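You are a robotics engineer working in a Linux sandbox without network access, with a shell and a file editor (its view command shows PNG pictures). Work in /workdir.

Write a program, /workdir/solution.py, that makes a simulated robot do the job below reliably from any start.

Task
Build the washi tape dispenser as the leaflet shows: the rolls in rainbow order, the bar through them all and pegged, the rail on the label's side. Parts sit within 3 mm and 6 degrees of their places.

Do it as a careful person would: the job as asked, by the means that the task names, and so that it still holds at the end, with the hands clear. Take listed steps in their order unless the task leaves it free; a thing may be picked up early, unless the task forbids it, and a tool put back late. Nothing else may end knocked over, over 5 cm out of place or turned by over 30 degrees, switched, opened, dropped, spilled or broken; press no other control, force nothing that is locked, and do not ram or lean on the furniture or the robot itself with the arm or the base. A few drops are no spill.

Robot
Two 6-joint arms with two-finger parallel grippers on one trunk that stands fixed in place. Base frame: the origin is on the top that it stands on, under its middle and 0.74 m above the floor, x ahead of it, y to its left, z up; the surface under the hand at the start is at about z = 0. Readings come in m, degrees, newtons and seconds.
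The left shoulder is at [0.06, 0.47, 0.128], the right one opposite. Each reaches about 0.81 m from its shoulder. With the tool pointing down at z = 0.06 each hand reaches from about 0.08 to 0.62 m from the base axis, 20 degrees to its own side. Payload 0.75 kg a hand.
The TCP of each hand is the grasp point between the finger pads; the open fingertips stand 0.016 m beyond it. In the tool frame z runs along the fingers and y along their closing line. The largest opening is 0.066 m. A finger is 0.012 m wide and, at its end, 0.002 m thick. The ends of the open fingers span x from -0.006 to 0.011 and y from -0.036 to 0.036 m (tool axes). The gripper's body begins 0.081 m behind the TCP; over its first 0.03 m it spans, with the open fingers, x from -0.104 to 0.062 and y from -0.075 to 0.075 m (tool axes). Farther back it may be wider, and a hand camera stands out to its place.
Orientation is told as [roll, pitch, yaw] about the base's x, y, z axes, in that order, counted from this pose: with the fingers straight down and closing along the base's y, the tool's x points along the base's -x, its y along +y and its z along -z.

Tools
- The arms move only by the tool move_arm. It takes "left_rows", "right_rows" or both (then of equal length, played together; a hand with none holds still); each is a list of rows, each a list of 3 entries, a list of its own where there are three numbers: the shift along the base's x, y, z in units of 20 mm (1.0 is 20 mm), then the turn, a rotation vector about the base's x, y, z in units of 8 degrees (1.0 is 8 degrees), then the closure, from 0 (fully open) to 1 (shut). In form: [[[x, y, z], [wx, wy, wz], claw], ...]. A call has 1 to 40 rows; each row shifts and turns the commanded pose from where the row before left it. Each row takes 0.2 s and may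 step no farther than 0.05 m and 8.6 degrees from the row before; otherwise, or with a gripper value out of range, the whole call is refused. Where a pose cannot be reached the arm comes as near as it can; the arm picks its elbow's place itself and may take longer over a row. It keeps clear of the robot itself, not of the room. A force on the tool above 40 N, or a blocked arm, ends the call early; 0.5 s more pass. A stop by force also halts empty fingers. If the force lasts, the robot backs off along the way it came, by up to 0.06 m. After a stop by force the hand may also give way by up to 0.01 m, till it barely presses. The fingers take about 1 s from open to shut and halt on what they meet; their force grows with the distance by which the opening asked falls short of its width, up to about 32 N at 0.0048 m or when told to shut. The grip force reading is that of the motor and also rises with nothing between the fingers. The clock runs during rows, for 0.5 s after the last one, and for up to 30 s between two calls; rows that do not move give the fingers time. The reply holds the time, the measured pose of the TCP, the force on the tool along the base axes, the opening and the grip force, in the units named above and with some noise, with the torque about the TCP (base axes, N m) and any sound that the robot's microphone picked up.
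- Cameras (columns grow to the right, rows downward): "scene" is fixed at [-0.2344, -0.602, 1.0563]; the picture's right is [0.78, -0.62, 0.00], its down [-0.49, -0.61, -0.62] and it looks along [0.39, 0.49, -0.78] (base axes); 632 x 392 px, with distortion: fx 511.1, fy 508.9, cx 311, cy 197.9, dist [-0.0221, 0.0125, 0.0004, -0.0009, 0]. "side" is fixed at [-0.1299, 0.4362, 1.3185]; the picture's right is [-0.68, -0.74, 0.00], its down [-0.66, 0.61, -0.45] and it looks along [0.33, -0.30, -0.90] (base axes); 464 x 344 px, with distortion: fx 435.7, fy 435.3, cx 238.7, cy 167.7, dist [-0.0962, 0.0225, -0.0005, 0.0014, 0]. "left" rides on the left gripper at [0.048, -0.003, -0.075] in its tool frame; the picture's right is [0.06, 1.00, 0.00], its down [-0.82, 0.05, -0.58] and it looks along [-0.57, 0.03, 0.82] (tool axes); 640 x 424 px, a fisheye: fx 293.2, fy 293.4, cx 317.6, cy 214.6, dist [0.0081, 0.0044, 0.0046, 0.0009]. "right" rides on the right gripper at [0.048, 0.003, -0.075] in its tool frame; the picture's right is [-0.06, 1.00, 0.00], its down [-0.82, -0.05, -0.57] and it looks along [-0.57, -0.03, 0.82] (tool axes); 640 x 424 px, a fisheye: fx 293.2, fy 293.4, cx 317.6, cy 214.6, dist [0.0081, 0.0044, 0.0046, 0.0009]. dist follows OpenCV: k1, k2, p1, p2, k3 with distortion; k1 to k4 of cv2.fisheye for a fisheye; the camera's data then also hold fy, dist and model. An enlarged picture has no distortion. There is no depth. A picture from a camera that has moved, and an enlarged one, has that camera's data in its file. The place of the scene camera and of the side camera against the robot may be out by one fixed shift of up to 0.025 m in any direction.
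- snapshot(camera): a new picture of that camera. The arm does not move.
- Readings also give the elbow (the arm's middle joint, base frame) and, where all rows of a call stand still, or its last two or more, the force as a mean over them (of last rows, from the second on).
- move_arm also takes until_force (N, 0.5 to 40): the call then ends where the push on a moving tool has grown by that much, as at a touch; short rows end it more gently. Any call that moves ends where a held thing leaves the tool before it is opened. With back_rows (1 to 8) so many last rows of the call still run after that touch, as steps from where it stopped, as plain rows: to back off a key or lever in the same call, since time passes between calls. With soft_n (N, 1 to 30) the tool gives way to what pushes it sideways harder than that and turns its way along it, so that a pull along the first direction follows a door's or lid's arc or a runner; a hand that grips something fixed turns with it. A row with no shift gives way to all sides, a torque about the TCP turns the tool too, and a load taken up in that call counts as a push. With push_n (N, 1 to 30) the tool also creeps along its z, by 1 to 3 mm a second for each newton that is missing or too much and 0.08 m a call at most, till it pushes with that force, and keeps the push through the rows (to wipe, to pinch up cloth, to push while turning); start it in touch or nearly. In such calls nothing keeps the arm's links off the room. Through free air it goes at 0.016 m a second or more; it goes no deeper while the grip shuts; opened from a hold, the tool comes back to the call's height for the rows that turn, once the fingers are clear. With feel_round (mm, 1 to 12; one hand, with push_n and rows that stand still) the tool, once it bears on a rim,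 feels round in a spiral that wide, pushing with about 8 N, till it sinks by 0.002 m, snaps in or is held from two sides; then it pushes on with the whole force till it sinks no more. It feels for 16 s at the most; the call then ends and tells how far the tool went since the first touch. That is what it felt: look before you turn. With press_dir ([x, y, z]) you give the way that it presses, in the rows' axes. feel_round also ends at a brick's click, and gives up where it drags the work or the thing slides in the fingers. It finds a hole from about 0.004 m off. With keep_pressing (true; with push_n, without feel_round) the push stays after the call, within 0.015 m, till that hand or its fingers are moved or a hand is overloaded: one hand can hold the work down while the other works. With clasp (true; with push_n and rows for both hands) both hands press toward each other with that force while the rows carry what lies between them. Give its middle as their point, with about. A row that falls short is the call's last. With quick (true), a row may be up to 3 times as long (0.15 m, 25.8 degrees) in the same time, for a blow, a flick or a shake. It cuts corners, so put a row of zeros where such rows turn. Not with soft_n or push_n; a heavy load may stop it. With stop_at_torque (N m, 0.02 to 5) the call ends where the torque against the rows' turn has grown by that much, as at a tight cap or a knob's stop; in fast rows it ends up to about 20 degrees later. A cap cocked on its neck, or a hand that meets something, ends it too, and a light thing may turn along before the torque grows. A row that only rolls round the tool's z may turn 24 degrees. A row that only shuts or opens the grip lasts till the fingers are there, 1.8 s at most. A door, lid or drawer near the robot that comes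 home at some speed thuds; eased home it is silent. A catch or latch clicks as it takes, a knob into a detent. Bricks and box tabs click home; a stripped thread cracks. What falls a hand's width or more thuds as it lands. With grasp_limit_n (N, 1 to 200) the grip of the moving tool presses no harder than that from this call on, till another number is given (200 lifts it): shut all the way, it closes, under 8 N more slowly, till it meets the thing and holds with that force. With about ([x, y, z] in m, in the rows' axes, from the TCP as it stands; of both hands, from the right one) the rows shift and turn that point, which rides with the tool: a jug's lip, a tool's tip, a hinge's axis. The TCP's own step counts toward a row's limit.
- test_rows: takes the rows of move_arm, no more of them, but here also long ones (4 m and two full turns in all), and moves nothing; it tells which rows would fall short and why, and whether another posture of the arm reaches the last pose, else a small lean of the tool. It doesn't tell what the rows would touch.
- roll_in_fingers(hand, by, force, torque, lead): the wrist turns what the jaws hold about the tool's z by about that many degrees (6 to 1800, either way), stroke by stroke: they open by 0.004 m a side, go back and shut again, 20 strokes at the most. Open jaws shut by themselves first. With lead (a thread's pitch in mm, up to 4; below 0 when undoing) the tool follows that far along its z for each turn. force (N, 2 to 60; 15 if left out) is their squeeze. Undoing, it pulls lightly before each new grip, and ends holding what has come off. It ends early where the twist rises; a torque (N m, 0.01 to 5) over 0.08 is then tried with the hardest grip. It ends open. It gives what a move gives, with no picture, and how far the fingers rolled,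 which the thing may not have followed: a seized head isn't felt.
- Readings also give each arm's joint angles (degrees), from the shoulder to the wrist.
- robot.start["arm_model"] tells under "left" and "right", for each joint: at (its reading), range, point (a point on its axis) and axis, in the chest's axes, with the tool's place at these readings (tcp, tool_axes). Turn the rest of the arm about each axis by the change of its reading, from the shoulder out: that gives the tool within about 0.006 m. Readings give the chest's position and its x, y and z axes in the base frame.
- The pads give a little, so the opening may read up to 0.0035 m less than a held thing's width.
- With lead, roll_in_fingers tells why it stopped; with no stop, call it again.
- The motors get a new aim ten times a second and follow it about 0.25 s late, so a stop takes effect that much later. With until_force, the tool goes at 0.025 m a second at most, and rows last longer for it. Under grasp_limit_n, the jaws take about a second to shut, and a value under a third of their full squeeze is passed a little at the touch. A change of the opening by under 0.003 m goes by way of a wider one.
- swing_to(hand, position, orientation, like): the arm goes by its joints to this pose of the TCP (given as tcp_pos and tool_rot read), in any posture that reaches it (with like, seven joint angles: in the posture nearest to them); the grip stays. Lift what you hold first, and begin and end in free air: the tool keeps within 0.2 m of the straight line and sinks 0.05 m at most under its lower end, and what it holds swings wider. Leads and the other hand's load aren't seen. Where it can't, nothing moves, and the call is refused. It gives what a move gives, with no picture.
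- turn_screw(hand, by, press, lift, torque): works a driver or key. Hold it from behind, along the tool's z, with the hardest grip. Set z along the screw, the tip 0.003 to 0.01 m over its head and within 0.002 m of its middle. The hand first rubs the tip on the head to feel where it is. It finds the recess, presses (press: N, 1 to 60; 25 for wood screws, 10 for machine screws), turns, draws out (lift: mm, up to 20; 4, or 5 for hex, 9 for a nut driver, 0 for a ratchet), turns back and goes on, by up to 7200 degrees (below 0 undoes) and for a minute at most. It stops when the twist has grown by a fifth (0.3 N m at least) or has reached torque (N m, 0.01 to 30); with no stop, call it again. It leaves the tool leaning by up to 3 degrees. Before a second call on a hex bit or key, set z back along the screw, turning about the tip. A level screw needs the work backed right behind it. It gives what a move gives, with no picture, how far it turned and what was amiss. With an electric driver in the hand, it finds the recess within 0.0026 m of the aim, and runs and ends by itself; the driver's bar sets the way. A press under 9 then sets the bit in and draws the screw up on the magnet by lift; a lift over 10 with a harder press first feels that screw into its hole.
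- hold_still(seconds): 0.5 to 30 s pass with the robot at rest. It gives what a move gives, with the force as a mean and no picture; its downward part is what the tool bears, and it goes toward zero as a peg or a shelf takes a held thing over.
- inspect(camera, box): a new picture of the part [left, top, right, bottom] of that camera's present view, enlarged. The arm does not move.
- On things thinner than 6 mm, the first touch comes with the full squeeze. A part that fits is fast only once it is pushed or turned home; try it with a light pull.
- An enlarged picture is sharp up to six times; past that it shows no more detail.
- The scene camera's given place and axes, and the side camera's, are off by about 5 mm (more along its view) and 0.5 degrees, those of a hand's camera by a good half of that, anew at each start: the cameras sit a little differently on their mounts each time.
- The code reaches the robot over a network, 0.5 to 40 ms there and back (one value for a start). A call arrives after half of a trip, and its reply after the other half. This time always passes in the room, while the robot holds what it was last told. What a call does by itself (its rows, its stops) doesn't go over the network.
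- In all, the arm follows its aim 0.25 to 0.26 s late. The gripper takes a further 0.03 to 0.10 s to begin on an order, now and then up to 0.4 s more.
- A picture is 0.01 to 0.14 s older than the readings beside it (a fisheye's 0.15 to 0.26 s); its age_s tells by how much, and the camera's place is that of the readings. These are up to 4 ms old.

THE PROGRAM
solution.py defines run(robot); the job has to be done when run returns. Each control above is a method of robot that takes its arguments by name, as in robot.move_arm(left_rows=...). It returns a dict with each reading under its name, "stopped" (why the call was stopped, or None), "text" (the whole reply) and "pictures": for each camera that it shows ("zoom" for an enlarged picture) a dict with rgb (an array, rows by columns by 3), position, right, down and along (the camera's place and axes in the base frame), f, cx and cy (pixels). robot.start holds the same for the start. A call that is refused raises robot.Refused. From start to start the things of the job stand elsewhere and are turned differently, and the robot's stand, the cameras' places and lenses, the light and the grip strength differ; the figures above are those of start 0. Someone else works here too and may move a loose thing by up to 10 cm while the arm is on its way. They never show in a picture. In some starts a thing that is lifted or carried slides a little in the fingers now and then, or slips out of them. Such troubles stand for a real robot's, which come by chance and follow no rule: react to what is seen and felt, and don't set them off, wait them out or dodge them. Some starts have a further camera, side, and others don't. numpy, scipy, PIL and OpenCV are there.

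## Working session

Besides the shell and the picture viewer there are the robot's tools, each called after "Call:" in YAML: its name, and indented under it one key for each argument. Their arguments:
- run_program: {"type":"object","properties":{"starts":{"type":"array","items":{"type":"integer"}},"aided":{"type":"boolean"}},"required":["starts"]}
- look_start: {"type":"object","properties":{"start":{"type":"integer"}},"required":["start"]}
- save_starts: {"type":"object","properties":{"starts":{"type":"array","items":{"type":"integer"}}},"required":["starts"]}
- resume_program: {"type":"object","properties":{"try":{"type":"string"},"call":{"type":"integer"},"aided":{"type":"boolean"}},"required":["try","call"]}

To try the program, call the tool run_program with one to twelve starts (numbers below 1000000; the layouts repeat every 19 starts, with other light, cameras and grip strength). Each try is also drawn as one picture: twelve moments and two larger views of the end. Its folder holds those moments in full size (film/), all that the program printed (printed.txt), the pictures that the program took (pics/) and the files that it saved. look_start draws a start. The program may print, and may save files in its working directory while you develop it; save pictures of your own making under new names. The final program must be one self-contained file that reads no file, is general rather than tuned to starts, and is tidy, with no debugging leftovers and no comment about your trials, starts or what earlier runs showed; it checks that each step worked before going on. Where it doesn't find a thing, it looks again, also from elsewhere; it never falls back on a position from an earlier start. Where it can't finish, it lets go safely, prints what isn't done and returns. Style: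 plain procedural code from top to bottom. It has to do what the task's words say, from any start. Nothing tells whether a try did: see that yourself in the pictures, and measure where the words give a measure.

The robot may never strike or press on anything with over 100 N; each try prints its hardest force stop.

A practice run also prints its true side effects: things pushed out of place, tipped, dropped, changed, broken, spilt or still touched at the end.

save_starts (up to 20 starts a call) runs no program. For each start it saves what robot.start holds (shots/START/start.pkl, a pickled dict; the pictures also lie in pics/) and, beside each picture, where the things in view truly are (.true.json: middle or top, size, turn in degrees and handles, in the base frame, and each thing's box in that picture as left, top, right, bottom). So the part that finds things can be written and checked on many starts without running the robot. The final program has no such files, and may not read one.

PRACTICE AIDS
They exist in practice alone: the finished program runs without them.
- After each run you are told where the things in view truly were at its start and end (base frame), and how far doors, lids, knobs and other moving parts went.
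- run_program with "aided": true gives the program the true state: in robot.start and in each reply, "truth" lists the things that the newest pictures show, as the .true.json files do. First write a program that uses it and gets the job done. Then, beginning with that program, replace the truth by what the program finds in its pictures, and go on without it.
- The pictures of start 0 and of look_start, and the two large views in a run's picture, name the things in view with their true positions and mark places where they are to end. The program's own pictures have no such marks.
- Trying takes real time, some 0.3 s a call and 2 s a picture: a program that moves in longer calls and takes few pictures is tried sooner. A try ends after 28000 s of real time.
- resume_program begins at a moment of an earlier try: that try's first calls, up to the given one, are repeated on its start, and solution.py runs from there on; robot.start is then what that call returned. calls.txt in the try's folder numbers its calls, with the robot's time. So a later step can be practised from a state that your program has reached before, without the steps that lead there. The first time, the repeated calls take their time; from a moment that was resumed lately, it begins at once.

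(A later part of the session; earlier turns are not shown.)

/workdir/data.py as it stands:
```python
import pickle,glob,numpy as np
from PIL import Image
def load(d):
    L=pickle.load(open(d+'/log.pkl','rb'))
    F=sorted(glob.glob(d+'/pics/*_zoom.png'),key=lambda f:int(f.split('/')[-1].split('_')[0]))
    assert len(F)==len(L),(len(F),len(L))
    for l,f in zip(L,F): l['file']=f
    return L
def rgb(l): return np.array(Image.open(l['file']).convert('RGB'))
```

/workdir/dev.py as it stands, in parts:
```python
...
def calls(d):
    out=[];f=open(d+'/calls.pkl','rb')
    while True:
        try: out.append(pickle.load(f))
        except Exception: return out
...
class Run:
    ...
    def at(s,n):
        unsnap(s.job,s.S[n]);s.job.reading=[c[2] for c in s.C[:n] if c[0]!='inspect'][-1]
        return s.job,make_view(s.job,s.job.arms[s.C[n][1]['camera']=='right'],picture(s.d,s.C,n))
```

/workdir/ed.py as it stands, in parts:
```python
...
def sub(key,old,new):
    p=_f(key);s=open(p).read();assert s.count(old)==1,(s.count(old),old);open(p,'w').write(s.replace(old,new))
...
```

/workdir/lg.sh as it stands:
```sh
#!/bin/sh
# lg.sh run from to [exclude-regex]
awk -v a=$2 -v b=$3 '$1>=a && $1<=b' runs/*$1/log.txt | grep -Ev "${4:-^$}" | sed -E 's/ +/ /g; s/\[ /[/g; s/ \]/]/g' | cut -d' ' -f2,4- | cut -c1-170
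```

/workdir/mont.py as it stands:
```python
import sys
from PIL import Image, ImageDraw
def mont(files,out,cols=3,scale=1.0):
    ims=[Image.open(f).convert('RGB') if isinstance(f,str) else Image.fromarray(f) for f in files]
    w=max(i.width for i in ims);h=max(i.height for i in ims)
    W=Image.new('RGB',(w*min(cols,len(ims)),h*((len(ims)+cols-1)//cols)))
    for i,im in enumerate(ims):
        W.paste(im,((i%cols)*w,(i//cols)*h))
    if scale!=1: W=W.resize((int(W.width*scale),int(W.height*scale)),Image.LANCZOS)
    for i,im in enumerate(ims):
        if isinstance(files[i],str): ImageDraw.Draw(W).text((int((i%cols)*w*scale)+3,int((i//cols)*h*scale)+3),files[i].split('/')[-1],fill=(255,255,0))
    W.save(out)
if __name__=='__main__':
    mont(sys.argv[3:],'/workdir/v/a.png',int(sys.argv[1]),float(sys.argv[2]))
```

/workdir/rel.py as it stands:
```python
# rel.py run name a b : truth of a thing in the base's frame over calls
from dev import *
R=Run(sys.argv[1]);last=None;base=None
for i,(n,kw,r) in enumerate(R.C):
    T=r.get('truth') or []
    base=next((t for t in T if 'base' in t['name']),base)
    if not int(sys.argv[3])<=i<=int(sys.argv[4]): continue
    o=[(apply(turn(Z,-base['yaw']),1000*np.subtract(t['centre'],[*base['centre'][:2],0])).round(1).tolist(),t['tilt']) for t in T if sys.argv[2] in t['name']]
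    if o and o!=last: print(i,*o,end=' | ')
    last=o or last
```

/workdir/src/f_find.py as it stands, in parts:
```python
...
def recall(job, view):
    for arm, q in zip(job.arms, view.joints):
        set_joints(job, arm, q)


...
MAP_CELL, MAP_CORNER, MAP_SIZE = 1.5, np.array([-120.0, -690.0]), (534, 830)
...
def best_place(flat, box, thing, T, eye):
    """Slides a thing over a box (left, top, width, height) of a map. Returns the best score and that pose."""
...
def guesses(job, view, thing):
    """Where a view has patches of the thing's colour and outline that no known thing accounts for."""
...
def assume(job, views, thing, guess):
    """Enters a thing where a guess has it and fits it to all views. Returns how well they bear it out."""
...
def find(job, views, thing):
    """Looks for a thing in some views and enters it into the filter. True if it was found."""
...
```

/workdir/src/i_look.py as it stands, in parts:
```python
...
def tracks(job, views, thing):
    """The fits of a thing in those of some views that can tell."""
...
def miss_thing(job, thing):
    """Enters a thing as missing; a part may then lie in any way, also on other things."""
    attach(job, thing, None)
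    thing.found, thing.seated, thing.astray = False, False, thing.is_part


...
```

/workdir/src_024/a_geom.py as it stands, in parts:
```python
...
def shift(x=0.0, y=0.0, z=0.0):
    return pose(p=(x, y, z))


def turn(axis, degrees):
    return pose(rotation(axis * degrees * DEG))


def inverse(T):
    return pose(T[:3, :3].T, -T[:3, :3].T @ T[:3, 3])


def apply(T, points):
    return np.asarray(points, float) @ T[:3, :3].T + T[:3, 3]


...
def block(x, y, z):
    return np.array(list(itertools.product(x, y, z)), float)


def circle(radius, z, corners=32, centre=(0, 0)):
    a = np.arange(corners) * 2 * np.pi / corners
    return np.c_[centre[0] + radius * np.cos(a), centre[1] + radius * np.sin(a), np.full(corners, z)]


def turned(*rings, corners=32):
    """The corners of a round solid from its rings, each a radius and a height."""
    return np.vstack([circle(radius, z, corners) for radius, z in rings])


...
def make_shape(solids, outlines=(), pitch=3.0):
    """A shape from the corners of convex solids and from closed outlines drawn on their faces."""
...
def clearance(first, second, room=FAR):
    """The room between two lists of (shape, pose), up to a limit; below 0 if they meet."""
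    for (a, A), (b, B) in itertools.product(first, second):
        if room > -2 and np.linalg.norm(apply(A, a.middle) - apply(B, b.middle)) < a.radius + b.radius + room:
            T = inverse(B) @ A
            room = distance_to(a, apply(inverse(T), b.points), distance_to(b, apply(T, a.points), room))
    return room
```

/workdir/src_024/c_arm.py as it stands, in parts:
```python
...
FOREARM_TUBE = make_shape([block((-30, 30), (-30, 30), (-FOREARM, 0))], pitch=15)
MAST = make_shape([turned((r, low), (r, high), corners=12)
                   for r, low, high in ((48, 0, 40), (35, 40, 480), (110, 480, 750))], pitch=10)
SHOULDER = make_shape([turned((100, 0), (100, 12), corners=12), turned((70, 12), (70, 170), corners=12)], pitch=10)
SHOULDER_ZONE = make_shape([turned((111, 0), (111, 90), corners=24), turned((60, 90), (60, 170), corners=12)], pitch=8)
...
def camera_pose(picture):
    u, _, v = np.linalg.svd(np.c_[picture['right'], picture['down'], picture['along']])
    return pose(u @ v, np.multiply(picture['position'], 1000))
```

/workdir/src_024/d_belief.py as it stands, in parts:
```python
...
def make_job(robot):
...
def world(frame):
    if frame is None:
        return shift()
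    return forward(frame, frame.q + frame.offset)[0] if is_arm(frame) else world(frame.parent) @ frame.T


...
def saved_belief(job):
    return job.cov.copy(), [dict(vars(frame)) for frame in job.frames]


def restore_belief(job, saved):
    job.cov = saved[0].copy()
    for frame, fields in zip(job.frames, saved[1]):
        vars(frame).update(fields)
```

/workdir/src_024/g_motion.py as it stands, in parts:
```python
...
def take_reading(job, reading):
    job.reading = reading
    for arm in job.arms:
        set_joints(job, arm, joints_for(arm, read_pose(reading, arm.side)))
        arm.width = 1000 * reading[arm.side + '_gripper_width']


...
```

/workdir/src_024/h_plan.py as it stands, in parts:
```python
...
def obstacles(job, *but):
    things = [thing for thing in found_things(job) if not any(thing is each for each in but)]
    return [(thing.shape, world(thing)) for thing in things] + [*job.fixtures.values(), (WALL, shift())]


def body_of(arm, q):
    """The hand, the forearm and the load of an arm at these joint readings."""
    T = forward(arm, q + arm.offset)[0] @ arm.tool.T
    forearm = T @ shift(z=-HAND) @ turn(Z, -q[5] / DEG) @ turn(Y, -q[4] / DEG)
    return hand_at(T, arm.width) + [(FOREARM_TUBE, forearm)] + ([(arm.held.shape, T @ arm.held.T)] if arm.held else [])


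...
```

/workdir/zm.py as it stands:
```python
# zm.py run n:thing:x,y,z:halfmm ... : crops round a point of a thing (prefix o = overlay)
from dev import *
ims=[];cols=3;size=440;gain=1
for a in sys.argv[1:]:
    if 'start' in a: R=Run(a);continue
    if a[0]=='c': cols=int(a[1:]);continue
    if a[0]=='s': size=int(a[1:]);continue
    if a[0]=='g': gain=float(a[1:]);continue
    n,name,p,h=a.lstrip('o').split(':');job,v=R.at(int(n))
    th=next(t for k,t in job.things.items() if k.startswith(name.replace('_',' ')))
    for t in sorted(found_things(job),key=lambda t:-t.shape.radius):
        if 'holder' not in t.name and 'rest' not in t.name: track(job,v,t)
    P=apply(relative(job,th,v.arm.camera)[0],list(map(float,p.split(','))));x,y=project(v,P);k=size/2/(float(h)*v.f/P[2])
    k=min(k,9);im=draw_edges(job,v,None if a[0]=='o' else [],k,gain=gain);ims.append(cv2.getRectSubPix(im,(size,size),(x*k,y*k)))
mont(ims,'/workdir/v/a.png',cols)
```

```bash
cd /workdir && sed -n '/^def is_good/,$p' src/f_find.py | sed '/^def slacks_of/,/^def seat_camera/d' | head -190; grep -n "^def " src/f_find.py | tr '\n' ' '
```

```text
def is_good(fit):
    return fit is not None and fit.support > 0.55 and fit.colour > 0.22 + 1.4 * max(0.72 - fit.support, 0)


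def is_sure(part, fits):
    """Whether some fit is beyond doubt. A peg needs a closer one, as its head looks much alike however it lies."""
    return any(is_good(fit) and fit.support > (0.77 if part.shape is PEG else 0.63) for fit in fits)


    """Learns how a camera sits on its hand from the fingertips in its picture."""
    shape = make_shape([apply(T, finger.solids[0]) for finger, T in fingers_at(shift(), view.arm.width)], pitch=1)
    shape.edges = shape.edges[shape.edges[:, 2] > -25]
    T, H = relative(job, view.arm.tool, view.arm.camera)
    fit = fit_edges(job, view, Record(shape=shape, material='black', top_only=False), T, H @ job.cov @ H.T, [])
    if fit is not None and fit.support > 0.7:
        absorb(job, H, fit)
        return True
    return False


def rival_fits(job, view, thing):
    """Fits of a thing as it is believed to lie and turned in each way that looks nearly the same."""
    T, H = relative(job, thing, view.arm.camera)
    cov, blockers = H @ job.cov @ H.T + spread(0.3, 0.2), blockers_of(job, view, thing)
    return [fit_edges(job, view, thing, T @ twin, adjoint(inverse(twin)) @ cov @ adjoint(inverse(twin)).T, blockers)
            for twin in [shift(), *thing.twins]]


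def turn_over(job, thing, twin):
    """Renames a thing's axes without changing what is known of its pose."""
    A = adjoint(inverse(twin))
    thing.T = thing.T @ twin
    job.cov[thing.at] = A @ job.cov[thing.at]
    job.cov[:, thing.at] = job.cov[:, thing.at] @ A.T


def choose_twin(job, views, thing):
    """Settles which way round a nearly symmetric thing lies. Says whether that is sure."""
    votes = np.r_[8.0 * thing.top_only, np.zeros(len(thing.twins))]
    for view in views if thing.twins else []:
        recall(job, view)
        if is_good(track(job, view, thing)):
            fits = rival_fits(job, view, thing)
            if all(fits):
                votes += [fit.evidence for fit in fits]
    turn_over(job, thing, [shift(), *thing.twins][np.argmax(votes)])
    return len(votes) < 3 or np.ptp(np.sort(votes)[-2:]) > 15


MAP_CELL, MAP_CORNER, MAP_SIZE = 1.5, np.array([-120.0, -690.0]), (534, 830)


def on_table(view, image, beyond):
    """An image of a view thrown onto the table top, as a map."""
    T = inverse(world(view.arm.camera)) @ shift(*MAP_CORNER)
    K = np.array([[view.f, 0, view.centre[0]], [0, view.f, view.centre[1]], [0, 0, 1]])
    warp = K @ T[:3, [0, 1, 3]] * [MAP_CELL, MAP_CELL, 1]
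    flat = cv2.warpPerspective(image, warp, MAP_SIZE, flags=cv2.INTER_LINEAR | cv2.WARP_INVERSE_MAP, borderValue=beyond)
    depth = warp[2, 0] * np.arange(MAP_SIZE[0]) + warp[2, 1] * np.arange(MAP_SIZE[1])[:, None] + warp[2, 2]
    return np.where((depth > 0) & (depth < 600), flat, np.float32(beyond))


def covered_by(view, bodies, margin):
    """The pixels of a view that a list of (shape, pose in the room) covers."""
    mask, to_camera = np.zeros(view.rgb.shape[:2], np.uint8), inverse(world(view.arm.camera))
    for shape, T in bodies:
        for corners in shape.solids:
            points = apply(to_camera @ T, corners)
            front, back = points[points[:, 2] > 5], points[points[:, 2] <= 5, None]
            if len(front):
                cuts = front + (back - front) * (front[:, 2:] - 5) / (front[:, 2:] - back[..., 2:])
                pixels = project(view, np.vstack([front, *cuts]))
                cv2.fillConvexPoly(mask, cv2.convexHull(pixels.round().astype(np.int32)), 1)
    return cv2.dilate(mask, np.ones((2 * margin + 1,) * 2)) > 0


def stencil(thing, T, eye):
    """A thing's shadow on the table from the eye, as a filter for the map: its area counts, a rim round it
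    counts against. Also gives where the filter's corner lies."""
    solids = [apply(T, corners) for corners in thing.shape.solids]
    if thing.top_only:
        top = max(corners[:, 2].max() for corners in solids)
        solids = [corners[corners[:, 2] > top - 1] for corners in solids if corners[:, 2].max() > top - 1]
    holes = [apply(T, corners) for corners, normal in thing.shape.outlines
             if T[:3, :3] @ normal @ (eye - apply(T, corners[0])) > 0]
    shadows = [(eye + (corners - eye) * eye[2] / (eye[2] - corners[:, 2:]))[:, :2] for corners in solids + holes]
    rim = 3 + int(thing.shape.radius / 30)
    corner = np.vstack(shadows).min(0) - rim * MAP_CELL
    mask = np.zeros(((np.vstack(shadows).max(0) - corner) / MAP_CELL + rim + 2).astype(int)[::-1], np.float32)
    for k, shadow in enumerate(shadows):
        cells = ((shadow - corner) / MAP_CELL).round().astype(np.int32)
        cv2.fillConvexPoly(mask, cv2.convexHull(cells), int(k < len(solids)))
    ring = cv2.dilate(mask, np.ones((2 * rim + 1,) * 2)) - cv2.dilate(mask, np.ones((3, 3)))
    return mask / mask.sum() - ring / ring.sum(), corner


def best_place(flat, box, thing, T, eye):
    """Slides a thing over a box (left, top, width, height) of a map. Returns the best score and that pose."""
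    weights, corner = stencil(thing, T, eye)
    size = np.array(weights.shape[::-1])
    extra = np.maximum(size - box[2:], size // 4) + 2
    window = cv2.getRectSubPix(flat, tuple((box[2:] + 2 * extra).tolist()), tuple((box[:2] + (box[2:] - 1) / 2).tolist()))
    _, score, _, at = cv2.minMaxLoc(cv2.matchTemplate(window, weights, cv2.TM_CCORR))
    moved = MAP_CORNER + MAP_CELL * (box[:2] - extra + at) - corner
    return score, shift(*moved * (1 - apply(T, thing.shape.middle)[2] / eye[2])) @ T


def guesses(job, view, thing):
    """Where a view has patches of the thing's colour and outline that no known thing accounts for."""
    mix_ups = [{thing.material}, {'brass', 'yellow'}, {'brass', 'orange'}]
    own, others = likeness(job, view, thing.material), [each for each in found_things(job) if each is not thing]
    alike = [(each.shape, world(each)) for each in others if {each.material, thing.material} in mix_ups]
    for arm in job.arms:
        alike += fingers_at(world(arm.tool), arm.width) + [(PALM, world(arm.tool))] * (arm is not view.arm)
    hidden = covered_by(view, alike, 3) | covered_by(view, job.fixtures.values(), 20 if thing.top_only else 5)
    own = np.where(hidden, np.float32(0), own)
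    hidden |= covered_by(view, [(each.shape, world(each)) for each in others], 0)
    flat, eye = on_table(view, np.maximum(own, np.float32(0.35) * hidden), 0.35), world(view.arm.camera)[:3, 3]
    patches = cv2.morphologyEx(np.uint8(flat > 0.55), cv2.MORPH_CLOSE, np.ones((5, 5)))
    _, _, boxes, middles = cv2.connectedComponentsWithStats(patches)
    least = 0.2 * np.prod(np.sort(thing.shape.high - thing.shape.low)[[0, 2]]) / MAP_CELL ** 2
    for k in 1 + np.argsort(-boxes[1:, 4])[:4]:
        for rest in thing.rests if boxes[k, 4] > least else []:
            spot = MAP_CORNER + MAP_CELL * middles[k]
            spot += (eye[:2] - spot) * apply(rest[0], thing.shape.middle)[2] / eye[2]
            tries = [best_place(flat, boxes[k, :4], thing, shift(*spot) @ turn(Z, yaw) @ rest[0], eye)
                     for yaw in np.arange(0, thing.yaws, np.clip(400 / thing.shape.radius, 4, 20))]
            score, T = max(tries, key=lambda each: each[0])
            yield Record(score=score, T=T, view=view, rest=rest, outline=2 * thing.shape.radius)


def assume(job, views, thing, guess):
    """Enters a thing where a guess has it and fits it to all views. Returns how well they bear it out."""
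    recall(job, guess.view)
    thing.astray = thing.astray and clearance([(thing.shape, guess.T)], obstacles(job, thing)) < 25
    height, tilt = np.maximum(guess.rest[1:], (15, 10)) if thing.astray else guess.rest[1:]
    put_frame(job, thing, None, guess.T)
    loosen(job, thing, level_doubt(thing, (0, 0, height), (tilt, tilt, 0)))
    T, H = relative(job, thing, guess.view.arm.camera)
    toward, ranging = unit(inverse(T)[:3, 3]), np.eye(6)
    ranging[:3, :3] = np.outer(toward, guess.T[2, :3]) / (toward @ guess.T[2, :3])
    cov = (ranging @ H @ job.cov @ H.T @ ranging.T
           + level_doubt(thing, (3, 3, 0), (0, 0, np.clip(500 / thing.shape.radius, 4, 20))))
    fit = fit_edges(job, guess.view, thing, T, cov, blockers_of(job, guess.view, thing))
    if not is_good(fit) or fit.length < guess.outline or fit.colour < 0.45 or fit.contrast < 0.1:
        return 0
    loosen(job, thing, level_doubt(thing, (60, 60, 0), (0, 0, 20)))
    absorb(job, H, fit, thing.rough)
    evidence = fit.evidence
    for view in sorted(views, key=lambda view: (view.arm is not guess.view.arm,
                                                np.abs(np.subtract(view.joints, guess.view.joints)).sum())):
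        recall(job, view)
        fit = track(job, view, thing) if view is not guess.view else None
        evidence += fit.evidence if fit else 0
    double = any(each.shape is thing.shape and gap(world(each), world(thing))[0] < 0.5 * thing.shape.radius
                 for each in found_things(job))
    return 0 if double else evidence


def odds_of(job, thing, guess):
    """How much a thing is to be expected there: near where it was last, or else upright in its holder."""
    near = thing if thing.astray else job.things.get(thing.home)
    away = gap(guess.T, world(near))[0] if near and (near.found or near.astray) else 0
    return (0.25 + 1 / (1 + (away / 220) ** 4)) * (1.25 if guess.rest is thing.rests[0] else 1 - 0.003 * guess.rest[2])


def find(job, views, thing):
    """Looks for a thing in some views and enters it into the filter. True if it was found."""
    tries = []
    for view in views:
        recall(job, view)
        tries += [guess for guess in guesses(job, view, thing) if guess.score > 0.3]
    tries = sorted(tries, key=lambda guess: -guess.score * odds_of(job, thing, guess))[:3 + 2 * len(thing.rests)]
    if thing.astray:
        tries += [Record(T=T, view=view, rest=thing.rests[0], outline=min(2 * thing.shape.radius, 50))
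                  for T in (world(thing), world(job.things['base']) @ thing.seat) for view in views]
    before = best = saved_belief(job)
    most = thing.shape.radius / 2
    for guess in tries:
        evidence = odds_of(job, thing, guess) * assume(job, views, thing, guess)
        if evidence > most:
            most, best = evidence, saved_belief(job)
        restore_belief(job, before)
    restore_belief(job, best)
    thing.found, thing.known = best is not before, False
    if thing.found:
        choose_twin(job, views, thing)
    take_reading(job, job.reading)
    return thing.found

5:def take_view(job, arm, half=0.55, middle=None): 18:def recall(job, view): 23:def is_good(fit): 27:def is_sure(part, fits): 32:def slacks_of(job, thing): 48:def is_better(fit, best): 56:def draw_to_seat(job, thing): 63:def track(job, view, thing): 87:def seat_camera(job, view): 99:def rival_fits(job, view, thing): 107:def turn_over(job, thing, twin): 115:def choose_twin(job, views, thing): 131:def on_table(view, image, beyond): 141:def covered_by(view, bodies, margin): 155:def stencil(thing, T, eye): 175:def best_place(flat, box, thing, T, eye): 186:def guesses(job, view, thing): 210:def assume(job, views, thing, guess): 238:def odds_of(job, thing, guess): 245:def find(job, views, thing): 270:def find_leaflet(job, views): 
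```

```bash
cd /workdir && ./lg.sh 024_start59 709 806 'xxx' | grep "see first peg" | cut -c1-70 | awk '{print $1,$5,$6,$7}' | tr '\n' ';'; cat > t_lp.py <<'E'
from dev import *
R=Run('024_start59');V=[R.at(n)[1] for n in (712,715)];job=R.job;p=job.things['first peg']
miss_thing(job,p);print(find(job,V,p),apply(inverse(world(job.things['base'])),world(p)[:3,3]),world(p)[:3,2],[(round(f.support,2),round(f.length)) for f in tracks(job,V,p)])
E
./py t_lp.py
```

```text
709 l706:s0.55 c0.85 L19;709 l706:- r709:s0.48 c0.73;712 r712:s0.66 c0.85 L44;715 l715:s0.55 c0.75 L36;719 r719:s0.77 c0.86 L48;722 r722:s0.68 c0.83 L48;729 r729:s0.75 c0.82 L42;734 r733:s0.75 c0.79 L42;734 l734:s0.82 c0.72 L20;742 r741:s0.71 c0.90 L49;742 l742:s0.81 c0.87 L18;749 r748:s0.81 c0.90 L50;749 l749:s0.72 c0.86 L18;761 r760:s0.81 c0.86 L49;761 l761:s0.67 c0.80 L17;774 r773:s0.78 c0.89 L49;774 l774:-  ;788 r787:s0.77 c0.87 L34;788 l788:s0.91 c0.89 L18;792 r791:s0.74 c0.82 L32;792 l792:-  ;797 r796:s0.80 c0.82 L39;797 l797:s0.90 c0.93 L26;800 r800:s0.71 c0.88 L42;803 r803:s0.67 c0.73 L47;True [-77.69   1.87  39.9 ] [-0.17 -0.01  0.99] [(np.float64(0.71), 34), (np.float64(0.6), 31)]
```

```bash
cd /workdir && cat > p.py <<'E'
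from ed import *
sub('f_','''    for k in 1 + np.argsort(-boxes[1:, 4])[:4]:
        for rest in thing.rests if boxes[k, 4] > least else []:
            spot = MAP_CORNER + MAP_CELL * middles[k]
            spot += (eye[:2] - spot) * apply(rest[0], thing.shape.middle)[2] / eye[2]
            tries = [best_place(flat, boxes[k, :4], thing, shift(*spot) @ turn(Z, yaw) @ rest[0], eye)
                     for yaw in np.arange(0, thing.yaws, np.clip(400 / thing.shape.radius, 4, 20))]
            score, T = max(tries, key=lambda each: each[0])
            yield Record(score=score, T=T, view=view, rest=rest, outline=2 * thing.shape.radius)
''','''    largest = [k for k in 1 + np.argsort(-boxes[1:, 4])[:4] if boxes[k, 4] > least]
    for k, rest, height in itertools.product(largest, thing.rests, (0, 36) if thing.astray else [0]):
        spot = MAP_CORNER + MAP_CELL * middles[k]
        spot += (eye[:2] - spot) * (height + apply(rest[0], thing.shape.middle)[2]) / eye[2]
        tries = [best_place(flat, boxes[k, :4], thing, shift(*spot, height) @ turn(Z, yaw) @ rest[0], eye)
                 for yaw in np.arange(0, thing.yaws, np.clip(400 / thing.shape.radius, 4, 20))]
        score, T = max(tries, key=lambda each: each[0])
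        if not height or clearance([(thing.shape, T)], obstacles(job, thing)) < 12:
            yield Record(score=score, T=T, view=view, rest=rest, outline=2 * thing.shape.radius)
''')
sub('f_',"[:3 + 2 * len(thing.rests)]","\n    tries = tries[:3 + (2 + thing.astray) * len(thing.rests)]")
E
python3 p.py; cat >> t_lp.py <<'E'
miss_thing(job,p)
for v in V:
    recall(job,v)
    for g in list(guesses(job,v,p)):
        b=saved_belief(job);e=assume(job,V,p,g) if g.score>.2 else None;restore_belief(job,b)
        if e is not None: print(round(g.score,2),apply(inverse(world(job.things['base'])),g.T[:3,3]).round(),g.T[:3,2],e)
E
./py t_lp.py
```

```text
True [-83.59   2.61  46.41] [-0.35  0.94 -0.01] [(np.float64(0.82), 72), (np.float64(0.83), 74)]
0.47 [-71.  -4.   6.] [-0.5   0.87  0.  ] 0
0.47 [-83.   2.  42.] [-0.17  0.98  0.  ] 90.69474758315934
0.45 [-64.  -3.  12.] [ 0.  0. -1.] 0
0.43 [-77.   3.  48.] [ 0.  0. -1.] 0
0.46 [-67.  -1.  13.] [0. 0. 1.] 0
0.41 [-81.   5.  49.] [0. 0. 1.] 28.07529472421986
0.54 [-86.  35.   6.] [-0.17  0.98  0.  ] 0
0.54 [-84.   7.  42.] [-0.5   0.87  0.  ] 62.52387881111415
0.47 [-80.  36.  12.] [ 0.  0. -1.] 0
0.41 [-78.   5.  48.] [ 0.  0. -1.] 0
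0.41 [-80.  26.  13.] [0. 0. 1.] 0
0.36 [-77.  -0.  49.] [0. 0. 1.] 0
```

```bash
cd /workdir && ./lg.sh 024_start60 452 500 'see |slide|wiggle [0-9]|grip_val|first_grip|^0 ' | cut -c1-130 | head -30; cat > t_nw.py <<'E'
from dev import *
R=Run('024_start60')
print(R.C[487][2]['text'][:500])
print(R.C[487][2]['right_joint angles'],R.C[487][2]['left_joint angles'],R.C[487][1].keys())
E
./py t_nw.py;  ./lg.sh 024_start60 564 580 'wiggle [0-9]|^0 ' | cut -c1-130 | grep -v "^564 see" | head -20
```

```text
455 settle -> [-0.8 0.4 0.4 -0.2 0.4 -0.] 
456 take_hold -> width 11.3 
459 check_hold -> w11.3 off[-0.1 0.1 -0.3 0. -0.3 0.3] 
459 fit_in right pad[82.9 0.1 -0.3] z[-0.5 -0. -0.9] y[0. -1. -0.] q[105.1 18.3 112.7 -42.1 47.8 100.6]
461 post_watcher -> [-32.1 -322.8 158.7] [16s]
464 watch -> [178.6 2.6 29.5 0.8 0.9 -0.3] [True, None] 
466 settle -> [1.4 1. 0.3 0. 0.1 0.] 
466 pass_gate 161
470 watch -> [165.7 -0.5 -3. 1. -3.6 0.4] 
472 settle -> [0.7 -0.1 0. 0.1 -0.1 -0.1] 
475 watch -> [165.5 0.2 -3.3 0.6 -2.9 -0.1] 
478 settle -> [-0.6 0.2 -0.1 0. -0.2 0.] 
482 watch -> [151.8 -0.9 1.6 -0.2 0.1 0.1] [True, None] 
482 gives_way -> True 152 151.8 [0. 0. 0.] 
482 pass_gate 100
486 watch -> [103.3 -0.6 0.3 -0.6 0.1 0.] [True, None] 
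487 SETBACK a pose was out of reach
493 mount bar
495 check_hold -> w11.3 off[-0.3 0. 0.4 -0.1 0.3 0.2] 
495 fit_in right pad[83.5 0. 0.1] z[-0.5 0. -0.9] y[0. -1. -0.] q[105.4 18.1 113.5 -43.5 47.4 102.1]
497 post_watcher -> [189.6 -286.2 236.9] [19s]
500 watch -> [183.3 2.4 16.2 2.8 -6.6 -0.4] [None, True] 
clock: 683.0
left_tcp_pos: [-0.1001, 0.0436, 0.2841]
left_tool_rot: [62.8, -10.9, -157.5]
left_contact_force: [5.8, 5.5, -2.7]
left_torque: [-0.15, 0.03, -0.17]
left_gripper_width: 0.0659
left_finger_force: 0.0
left_joint angles: [129.7, -4.1, 0.0, 105.2, -65.1, 55.4, 7.2]
left_elbow: [0.0361, 0.4411, 0.4319]
left hand out of reach, approached as far as the arm can: row 16 (row 16: the arm would meet the robot's body; short by 0.015 m and 5.0 degrees)
right_tcp_pos: [-0.0252, -0.1577, 0.0484]
ri
[127.0, 6.1, 0.0, 128.9, -46.2, 56.1, 124.6] [129.7, -4.1, 0.0, 105.2, -65.1, 55.4, 7.2] dict_keys(['left_rows'])
564 gauge_depth -> [-1.1 -0.7 0.4 1.7 0.5 -0.] [4s]
564 mount -> DONE bar [25s]
564 mount first peg
567 see first peg r567:s0.85 c0.84 L79 d1.4/1.4
570 see first peg r570:s0.89 c0.89 L73 d0.9/1.4
570 grip_values -> [1.7 1.7 7.8 7.7 12.7 12.8] 
570 first_grip -> 
571 take_hold left first peg pad[3. 0. 8.3] z[-0.9 0. -0.5] y[0. -1. -0.] q[-56.7 56.3 55.8 24.3 41.5 138.9]
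572 SETBACK the left arm has no free way
575 mount first peg
575 grip_values -> [1.7 1.7 7.8 7.7 12.7 12.8] 
575 first_grip -> 
575 take_hold left first peg pad[2.5 0. 9.] z[-0.7 0. -0.7] y[0. 1. 0.] q[-58.7 52.8 69.2 58.2 25.6 -74.6]
578 see first peg l578:s0.88 c0.63 L54 d1.2/0.5
579 slide -> [-1.6 -0.6 2.2 -0.4 -0. -0.5] 
```

```bash
cd /workdir && cat > t_nw.py <<'E'
from dev import *
R=Run('024_start60');job,v=R.at(486);take_reading(job,R.C[487][2]);a=job.arms[0]
print([round(clearance([b],[(MAST,shift())],200),1) for b in body_of(a,a.q)])
for d in sorted(glob.glob('runs/024*')+glob.glob('runs/018*')):
    C=calls(d);job=make_job(Record(start=C[0][2]));m=np.full(4,99.)
    for n,kw,r in C:
        if n=='move_arm' and 'out of reach' not in r['text']:
            take_reading(job,r)
            for a in job.arms:
                if a.side+'_rows' in kw and np.hypot(*r[a.side+'_tcp_pos'][:2])<.25: m=np.minimum(m,[clearance([b],[(MAST,shift())],99) for b in body_of(a,a.q)])
    if m.min()<45: print(d[-2:],m.round(),end=' ')
E
./py t_nw.py; ./lg.sh 024_start60 590 740 'see base|slide|wiggle [0-9]|^0 |settle|see .* (roll|cheek|holder)' | cut -c1-100 | grep -E "gives_way|post_w|take_hold|fit_in|see first peg r" | head -40
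```

```text
[np.float64(49.8), np.float64(29.7), np.float64(58.9), np.float64(107.1)]
39 [55. 53. 26. 36.] 40 [28. 41. 15. 45.] 42 [86. 99. 36. 56.] 45 [94. 66. 35. 49.] 46 [38. 12.  3. 20.] 49 [70. 32. 19. 38.] 51 [54. 56. 23. 44.] 52 [63. 51. 27. 33.] 53 [71. 71. 40. 55.] 56 [57. 38. 32. 46.] 57 [76. 26. 14. 30.] 58 [34. 47. 25. 29.] 59 [30. 54. 15. 43.] 60 [32. 38. 20. 16.] 61 [75. 39. 20. 11.] 62 [31. 73. 14. 32.] 63 [73. 99. 22. 30.] 66 [37. 46. 32. 75.] 67 [59. 39. -7. -8.] 69 [46. 44. 18. 33.] 73 [45. 39. 24. 31.] 74 [54. 51. 24. 36.] 591 post_watcher -> [50.9 138.9 203.2] 
594 see first peg r594:s0.90 c0.81 L22 d1.7/0.9
600 see first peg r600:s0.65 c0.64 L17 d3.6/2.2
606 see first peg r606:s0.73 c0.69 L16 d0.7/0.9
610 see first peg r610:-
618 see first peg r618:s0.58 c0.63 L14 d2.7/0.6
628 see first peg r628:-
631 see first peg r631:-
631 gives_way -> False 9 14.0 [0. 0. 0.] 
633 post_watcher -> [59.2 -69.5 237.3] 
636 see first peg r636:s0.92 c0.85 L22 d0.3/1.4
642 see first peg r642:s0.92 c0.87 L21 d0.3/1.3
645 see first peg r645:s0.93 c0.86 L21 d0.2/0.1
652 see first peg r652:s0.93 c0.86 L20 d0.4/0.6
658 see first peg r658:s0.90 c0.85 L20 d1.3/2.9
661 see first peg r661:s0.90 c0.86 L22 d0.5/1.1
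661 gives_way -> False 9 13.5 [0. 0. 0.] 
665 see first peg r665:s0.91 c0.86 L26 d3.2/2.3
678 see first peg r678:s0.91 c0.86 L26 d0.4/0.9
688 see first peg r688:s0.92 c0.85 L27 d0.2/0.8
694 see first peg r694:s0.93 c0.84 L27 d0.1/0.4
699 see first peg r699:s0.90 c0.84 L25 d0.3/0.8
699 gives_way -> True 9 7.9 [0. -1.2 0.] 
703 see first peg r703:s0.92 c0.85 L22 d0.4/0.4
703 gives_way -> True 6 7.4 [0. -1.2 0.] 
708 see first peg r708:s0.93 c0.89 L28 d0.0/0.5
714 see first peg r711:s0.90 c0.91 L27 d0.3/0.2 r714:s0.91 c0.89 L28 d0.4/0.5
715 take_hold left first peg pad[-0.9 0. 9.9] z[0.3 0. -1.] y[0. -1. 0.] q[-67.6 46.2 60.9 -12.9 71.
724 take_hold -> width 11.6 
```

```bash
cd /workdir && cat > t_nw.py <<'E'
from dev import *
P=[]
for d in sorted(glob.glob('runs/02[24]*')+glob.glob('runs/01[678]*')):
    C=calls(d)
    for i,(n,kw,r) in enumerate(C):
        if n=='move_arm':
            for s in('left','right'):
                if s+'_rows' in kw:
                    p=1000*np.array(r[s+'_tcp_pos'])
                    if "robot's body" in r['text']: print(d[5:],i,p,r[s+'_tool_rot'])
                    elif np.hypot(*p[:2])<135 and p[2]>140 or p[0]<-40: P.append(p)
P=np.unique(np.round(np.array(P)/15)*15,axis=0);print(P.astype(int).tolist())
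E
./py t_nw.py | tail -12
```

```text
018_start43 476 [189.6 373.3  47.5] [0.0, 13.2, -92.1]
018_start43 485 [188.1 371.8  49.8] [0.2, 12.9, -92.1]
018_start43 494 [187.7 370.5  46.8] [-0.1, 12.6, -92.3]
018_start44 568 [ 197.5 -397.3   64.8] [-2.2, 4.0, 66.6]
018_start44 574 [ 196.4 -400.5   77.4] [-2.4, 3.4, 67.7]
018_start44 580 [ 197.2 -398.4   68.7] [-2.4, 4.0, 67.1]
018_start44 586 [ 197.7 -397.1   66.9] [-2.5, 3.2, 67.4]
018_start44 592 [ 198.7 -396.9   63.5] [-2.6, 3.4, 67.1]
018_start44 598 [ 197.3 -397.2   69.8] [-2.5, 2.9, 67.8]
022_start40 776 [132.   50.3  58.7] [-34.8, -15.3, 119.3]
024_start60 487 [-100.1   43.6  284.1] [62.8, -10.9, -157.5]
[[-120, 90, 525], [-120, 105, 510], [-120, 105, 525], [-105, 30, 555], [-105, 45, 255], [-105, 45, 540], [-105, 60, 540], [-105, 75, 525], [-90, -195, 45], [-90, -195, 75], [-90, 30, 555], [-75, -195, 45], [-75, -180, 45], [-60, -180, 45], [-45, -195, 45], [-45, -195, 75], [-15, 120, 150], [0, 120, 180], [0, 135, 195], [30, 105, 150], [30, 120, 180], [45, -120, 150], [60, -75, 270], [75, 90, 180], [75, 90, 195], [90, 75, 195], [105, -75, 150], [105, 60, 150], [105, 75, 270], [120, -15, 150], [120, 30, 225], [120, 45, 165], [120, 45, 225], [120, 60, 195], [135, 30, 180]]
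```

View /workdir/start0/pics/000_scene.png

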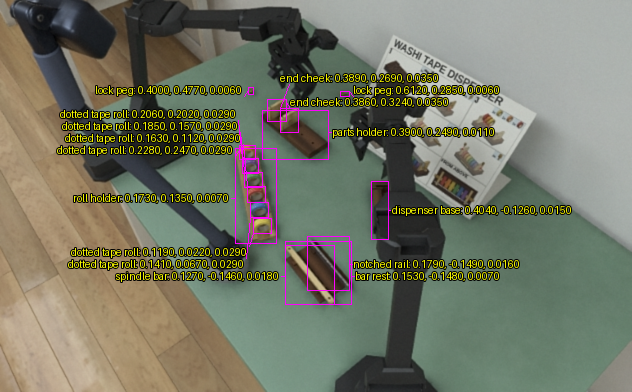

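```bash
cd /workdir && python3 ed.py circle turned && cat > p.py <<'E'
from ed import *
sub('c_','''MAST = make_shape([turned((r, low), (r, high), corners=12)
                   for r, low, high in ((48, 0, 40), (35, 40, 480), (110, 480, 750))], pitch=10)
''','''MAST = make_shape([turned((48, 0), (48, 40), (38, 110), corners=12),
                   np.vstack([circle(38, 110, 12), circle(42, 520, 12, (-160, 0))]),
                   block((-220, -50), (-55, 55), (520, 780))], pitch=10)
''')
E
python3 p.py; cat > t_nw.py <<'E'
from dev import *
ims=[]
for n in (0,3,7,12):
    s=pickle.load(open(f'shots/{n}/start.pkl','rb'))
    for c in ('scene','side'):
        if c not in s['pictures']: continue
        p=s['pictures'][c];im=np.ascontiguousarray(p['rgb']);P=apply(inverse(camera_pose(p)),MAST.points[::3])
        for u in P[:,:2]/P[:,2:]*p['f']+(p['cx'],p['cy']): cv2.circle(im,tuple(u.astype(int).tolist()),0,(255,0,255))
        ims.append(cv2.resize(im,(480,320)))
mont(ims[:6],'v/a.png',3)
E
./py t_nw.py
```

```text
def circle(radius, z, corners=32, centre=(0, 0)):
    a = np.arange(corners) * 2 * np.pi / corners
    return np.c_[centre[0] + radius * np.cos(a), centre[1] + radius * np.sin(a), np.full(corners, z)]

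def turned(*rings, corners=32):
    """The corners of a round solid from its rings, each a radius and a height."""
    return np.vstack([circle(radius, z, corners) for radius, z in rings])
```

View /workdir/v/a.png

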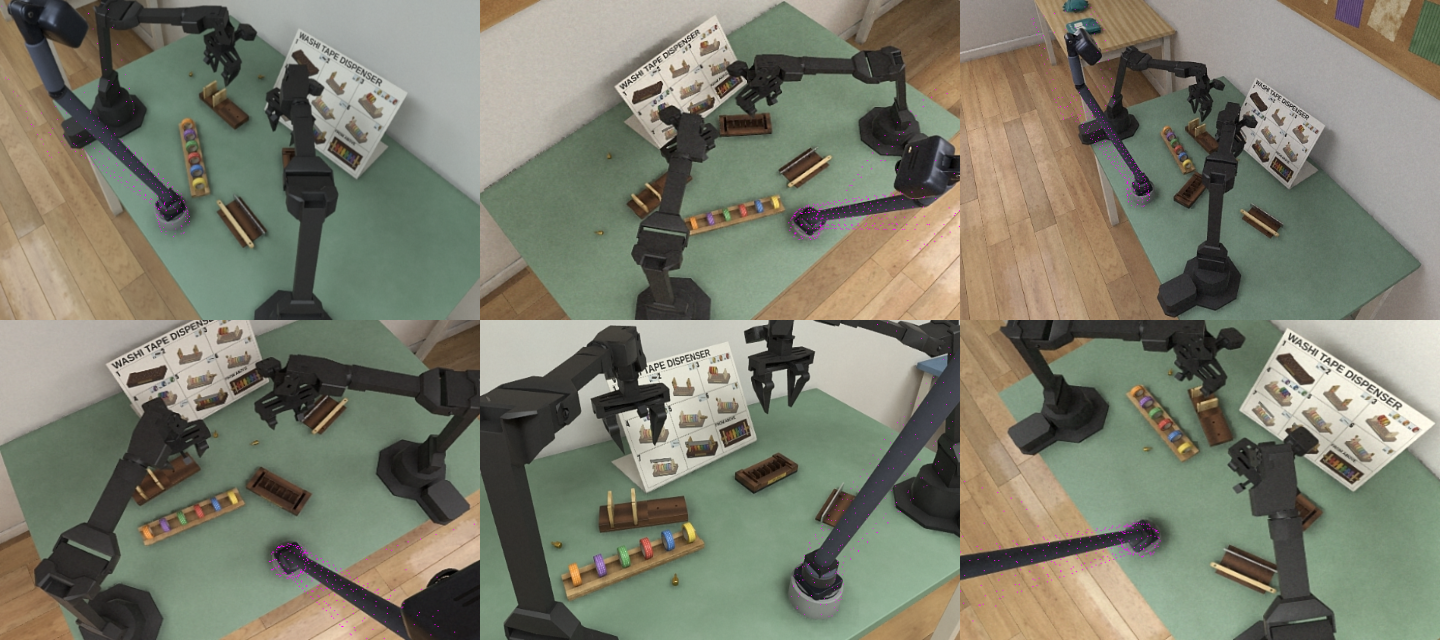

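```bash
cd /workdir && ./lg.sh 024_start60 633 665 'see base|wiggle [0-9]|^0 |see .* (roll|cheek|holder)' | cut -c1-100 | tail -32; ./py rel.py 024_start60 peg 650 662 | cut -c1-600;  ./py zm.py c4 s380 g1.4 024_start60 o657:first_peg:0,0,-6:22 o658:first_peg:0,0,-6:22 o660:first_peg:0,0,-6:22 o661:first_peg:0,0,-6:22 o627:first_peg:0,0,-6:22 o628:first_peg:0,0,-6:22 o630:first_peg:0,0,-6:22 o631:first_peg:0,0,-6:22
```

```text
633 post_watcher -> [59.2 -69.5 237.3] 
636 see first peg l635:s0.78 c0.77 L47 d0.7/0.6
636 see first peg r636:s0.92 c0.85 L22 d0.3/1.4
636 watch -> [0.6 2.1 20.4 0.6 1.3 -0.] 
639 settle -> [-0.2 0.2 0.7 0.7 -1.6 -0.8] 
642 see first peg l641:s0.77 c0.78 L47 d0.1/0.3
642 see first peg r642:s0.92 c0.87 L21 d0.3/1.3
642 watch -> [0.7 -0.5 19.6 0.2 2.4 -0.] 
645 see first peg l644:s0.79 c0.79 L48 d0.2/2.7
645 see first peg r645:s0.93 c0.86 L21 d0.2/0.1
645 watch -> [0.5 -0.3 19.7 0.4 4.9 -0.] 
649 settle -> [-0.3 0. 0.1 2.3 -2.3 0.4] 
652 see first peg l651:s0.83 c0.78 L49 d0.1/1.3
652 see first peg r652:s0.93 c0.86 L20 d0.4/0.6
652 watch -> [0.4 0.5 14.9 -0.9 3.9 0.] 
654 settle -> [-0.5 0.3 -0.4 2.9 -3.1 0.1] 
655 slide -> [0.9 -0.4 2. -0.4 0.1 0.3] 
658 see first peg l657:s0.75 c0.71 L45 d1.1/1.1
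658 see first peg r658:s0.90 c0.85 L20 d1.3/2.9
658 watch -> [-0.7 -0. 12.4 0.4 -3.5 0.] 
661 see first peg l660:s0.82 c0.72 L45 d0.5/3.3
661 see first peg r661:s0.90 c0.86 L22 d0.5/1.1
661 watch -> [-0.8 -0.1 12.7 0.3 -7.4 0.] 
661 gives_way -> False 9 13.5 [0. 0. 0.] 
662 slide -> [-1.4 -0.7 -1.7 0.1 0.2 0.2] 
665 see first peg l664:s0.79 c0.92 L41 d2.9/22.1
665 see first peg r665:s0.91 c0.86 L26 d3.2/2.3
665 watch -> [1.9 -1.2 20.7 -2.4 -20.8 -0.] 
650 ([-81.6, -1.4, 56.0], 3) ([-182.9, 155.2, 6.0], 90) | 654 ([-79.9, -2.4, 55.0], 3) ([-182.9, 155.2, 6.0], 90) | 655 ([-81.6, -1.4, 54.0], 9) ([-182.9, 155.2, 6.0], 90) | 656 ([-81.6, -1.4, 54.0], 11) ([-182.9, 155.2, 6.0], 90) | 659 ([-81.6, -1.4, 54.0], 12) ([-182.9, 155.2, 6.0], 90) | 662 ([-79.0, -2.9, 61.0], 17) ([-182.9, 155.2, 6.0], 90) | 
```

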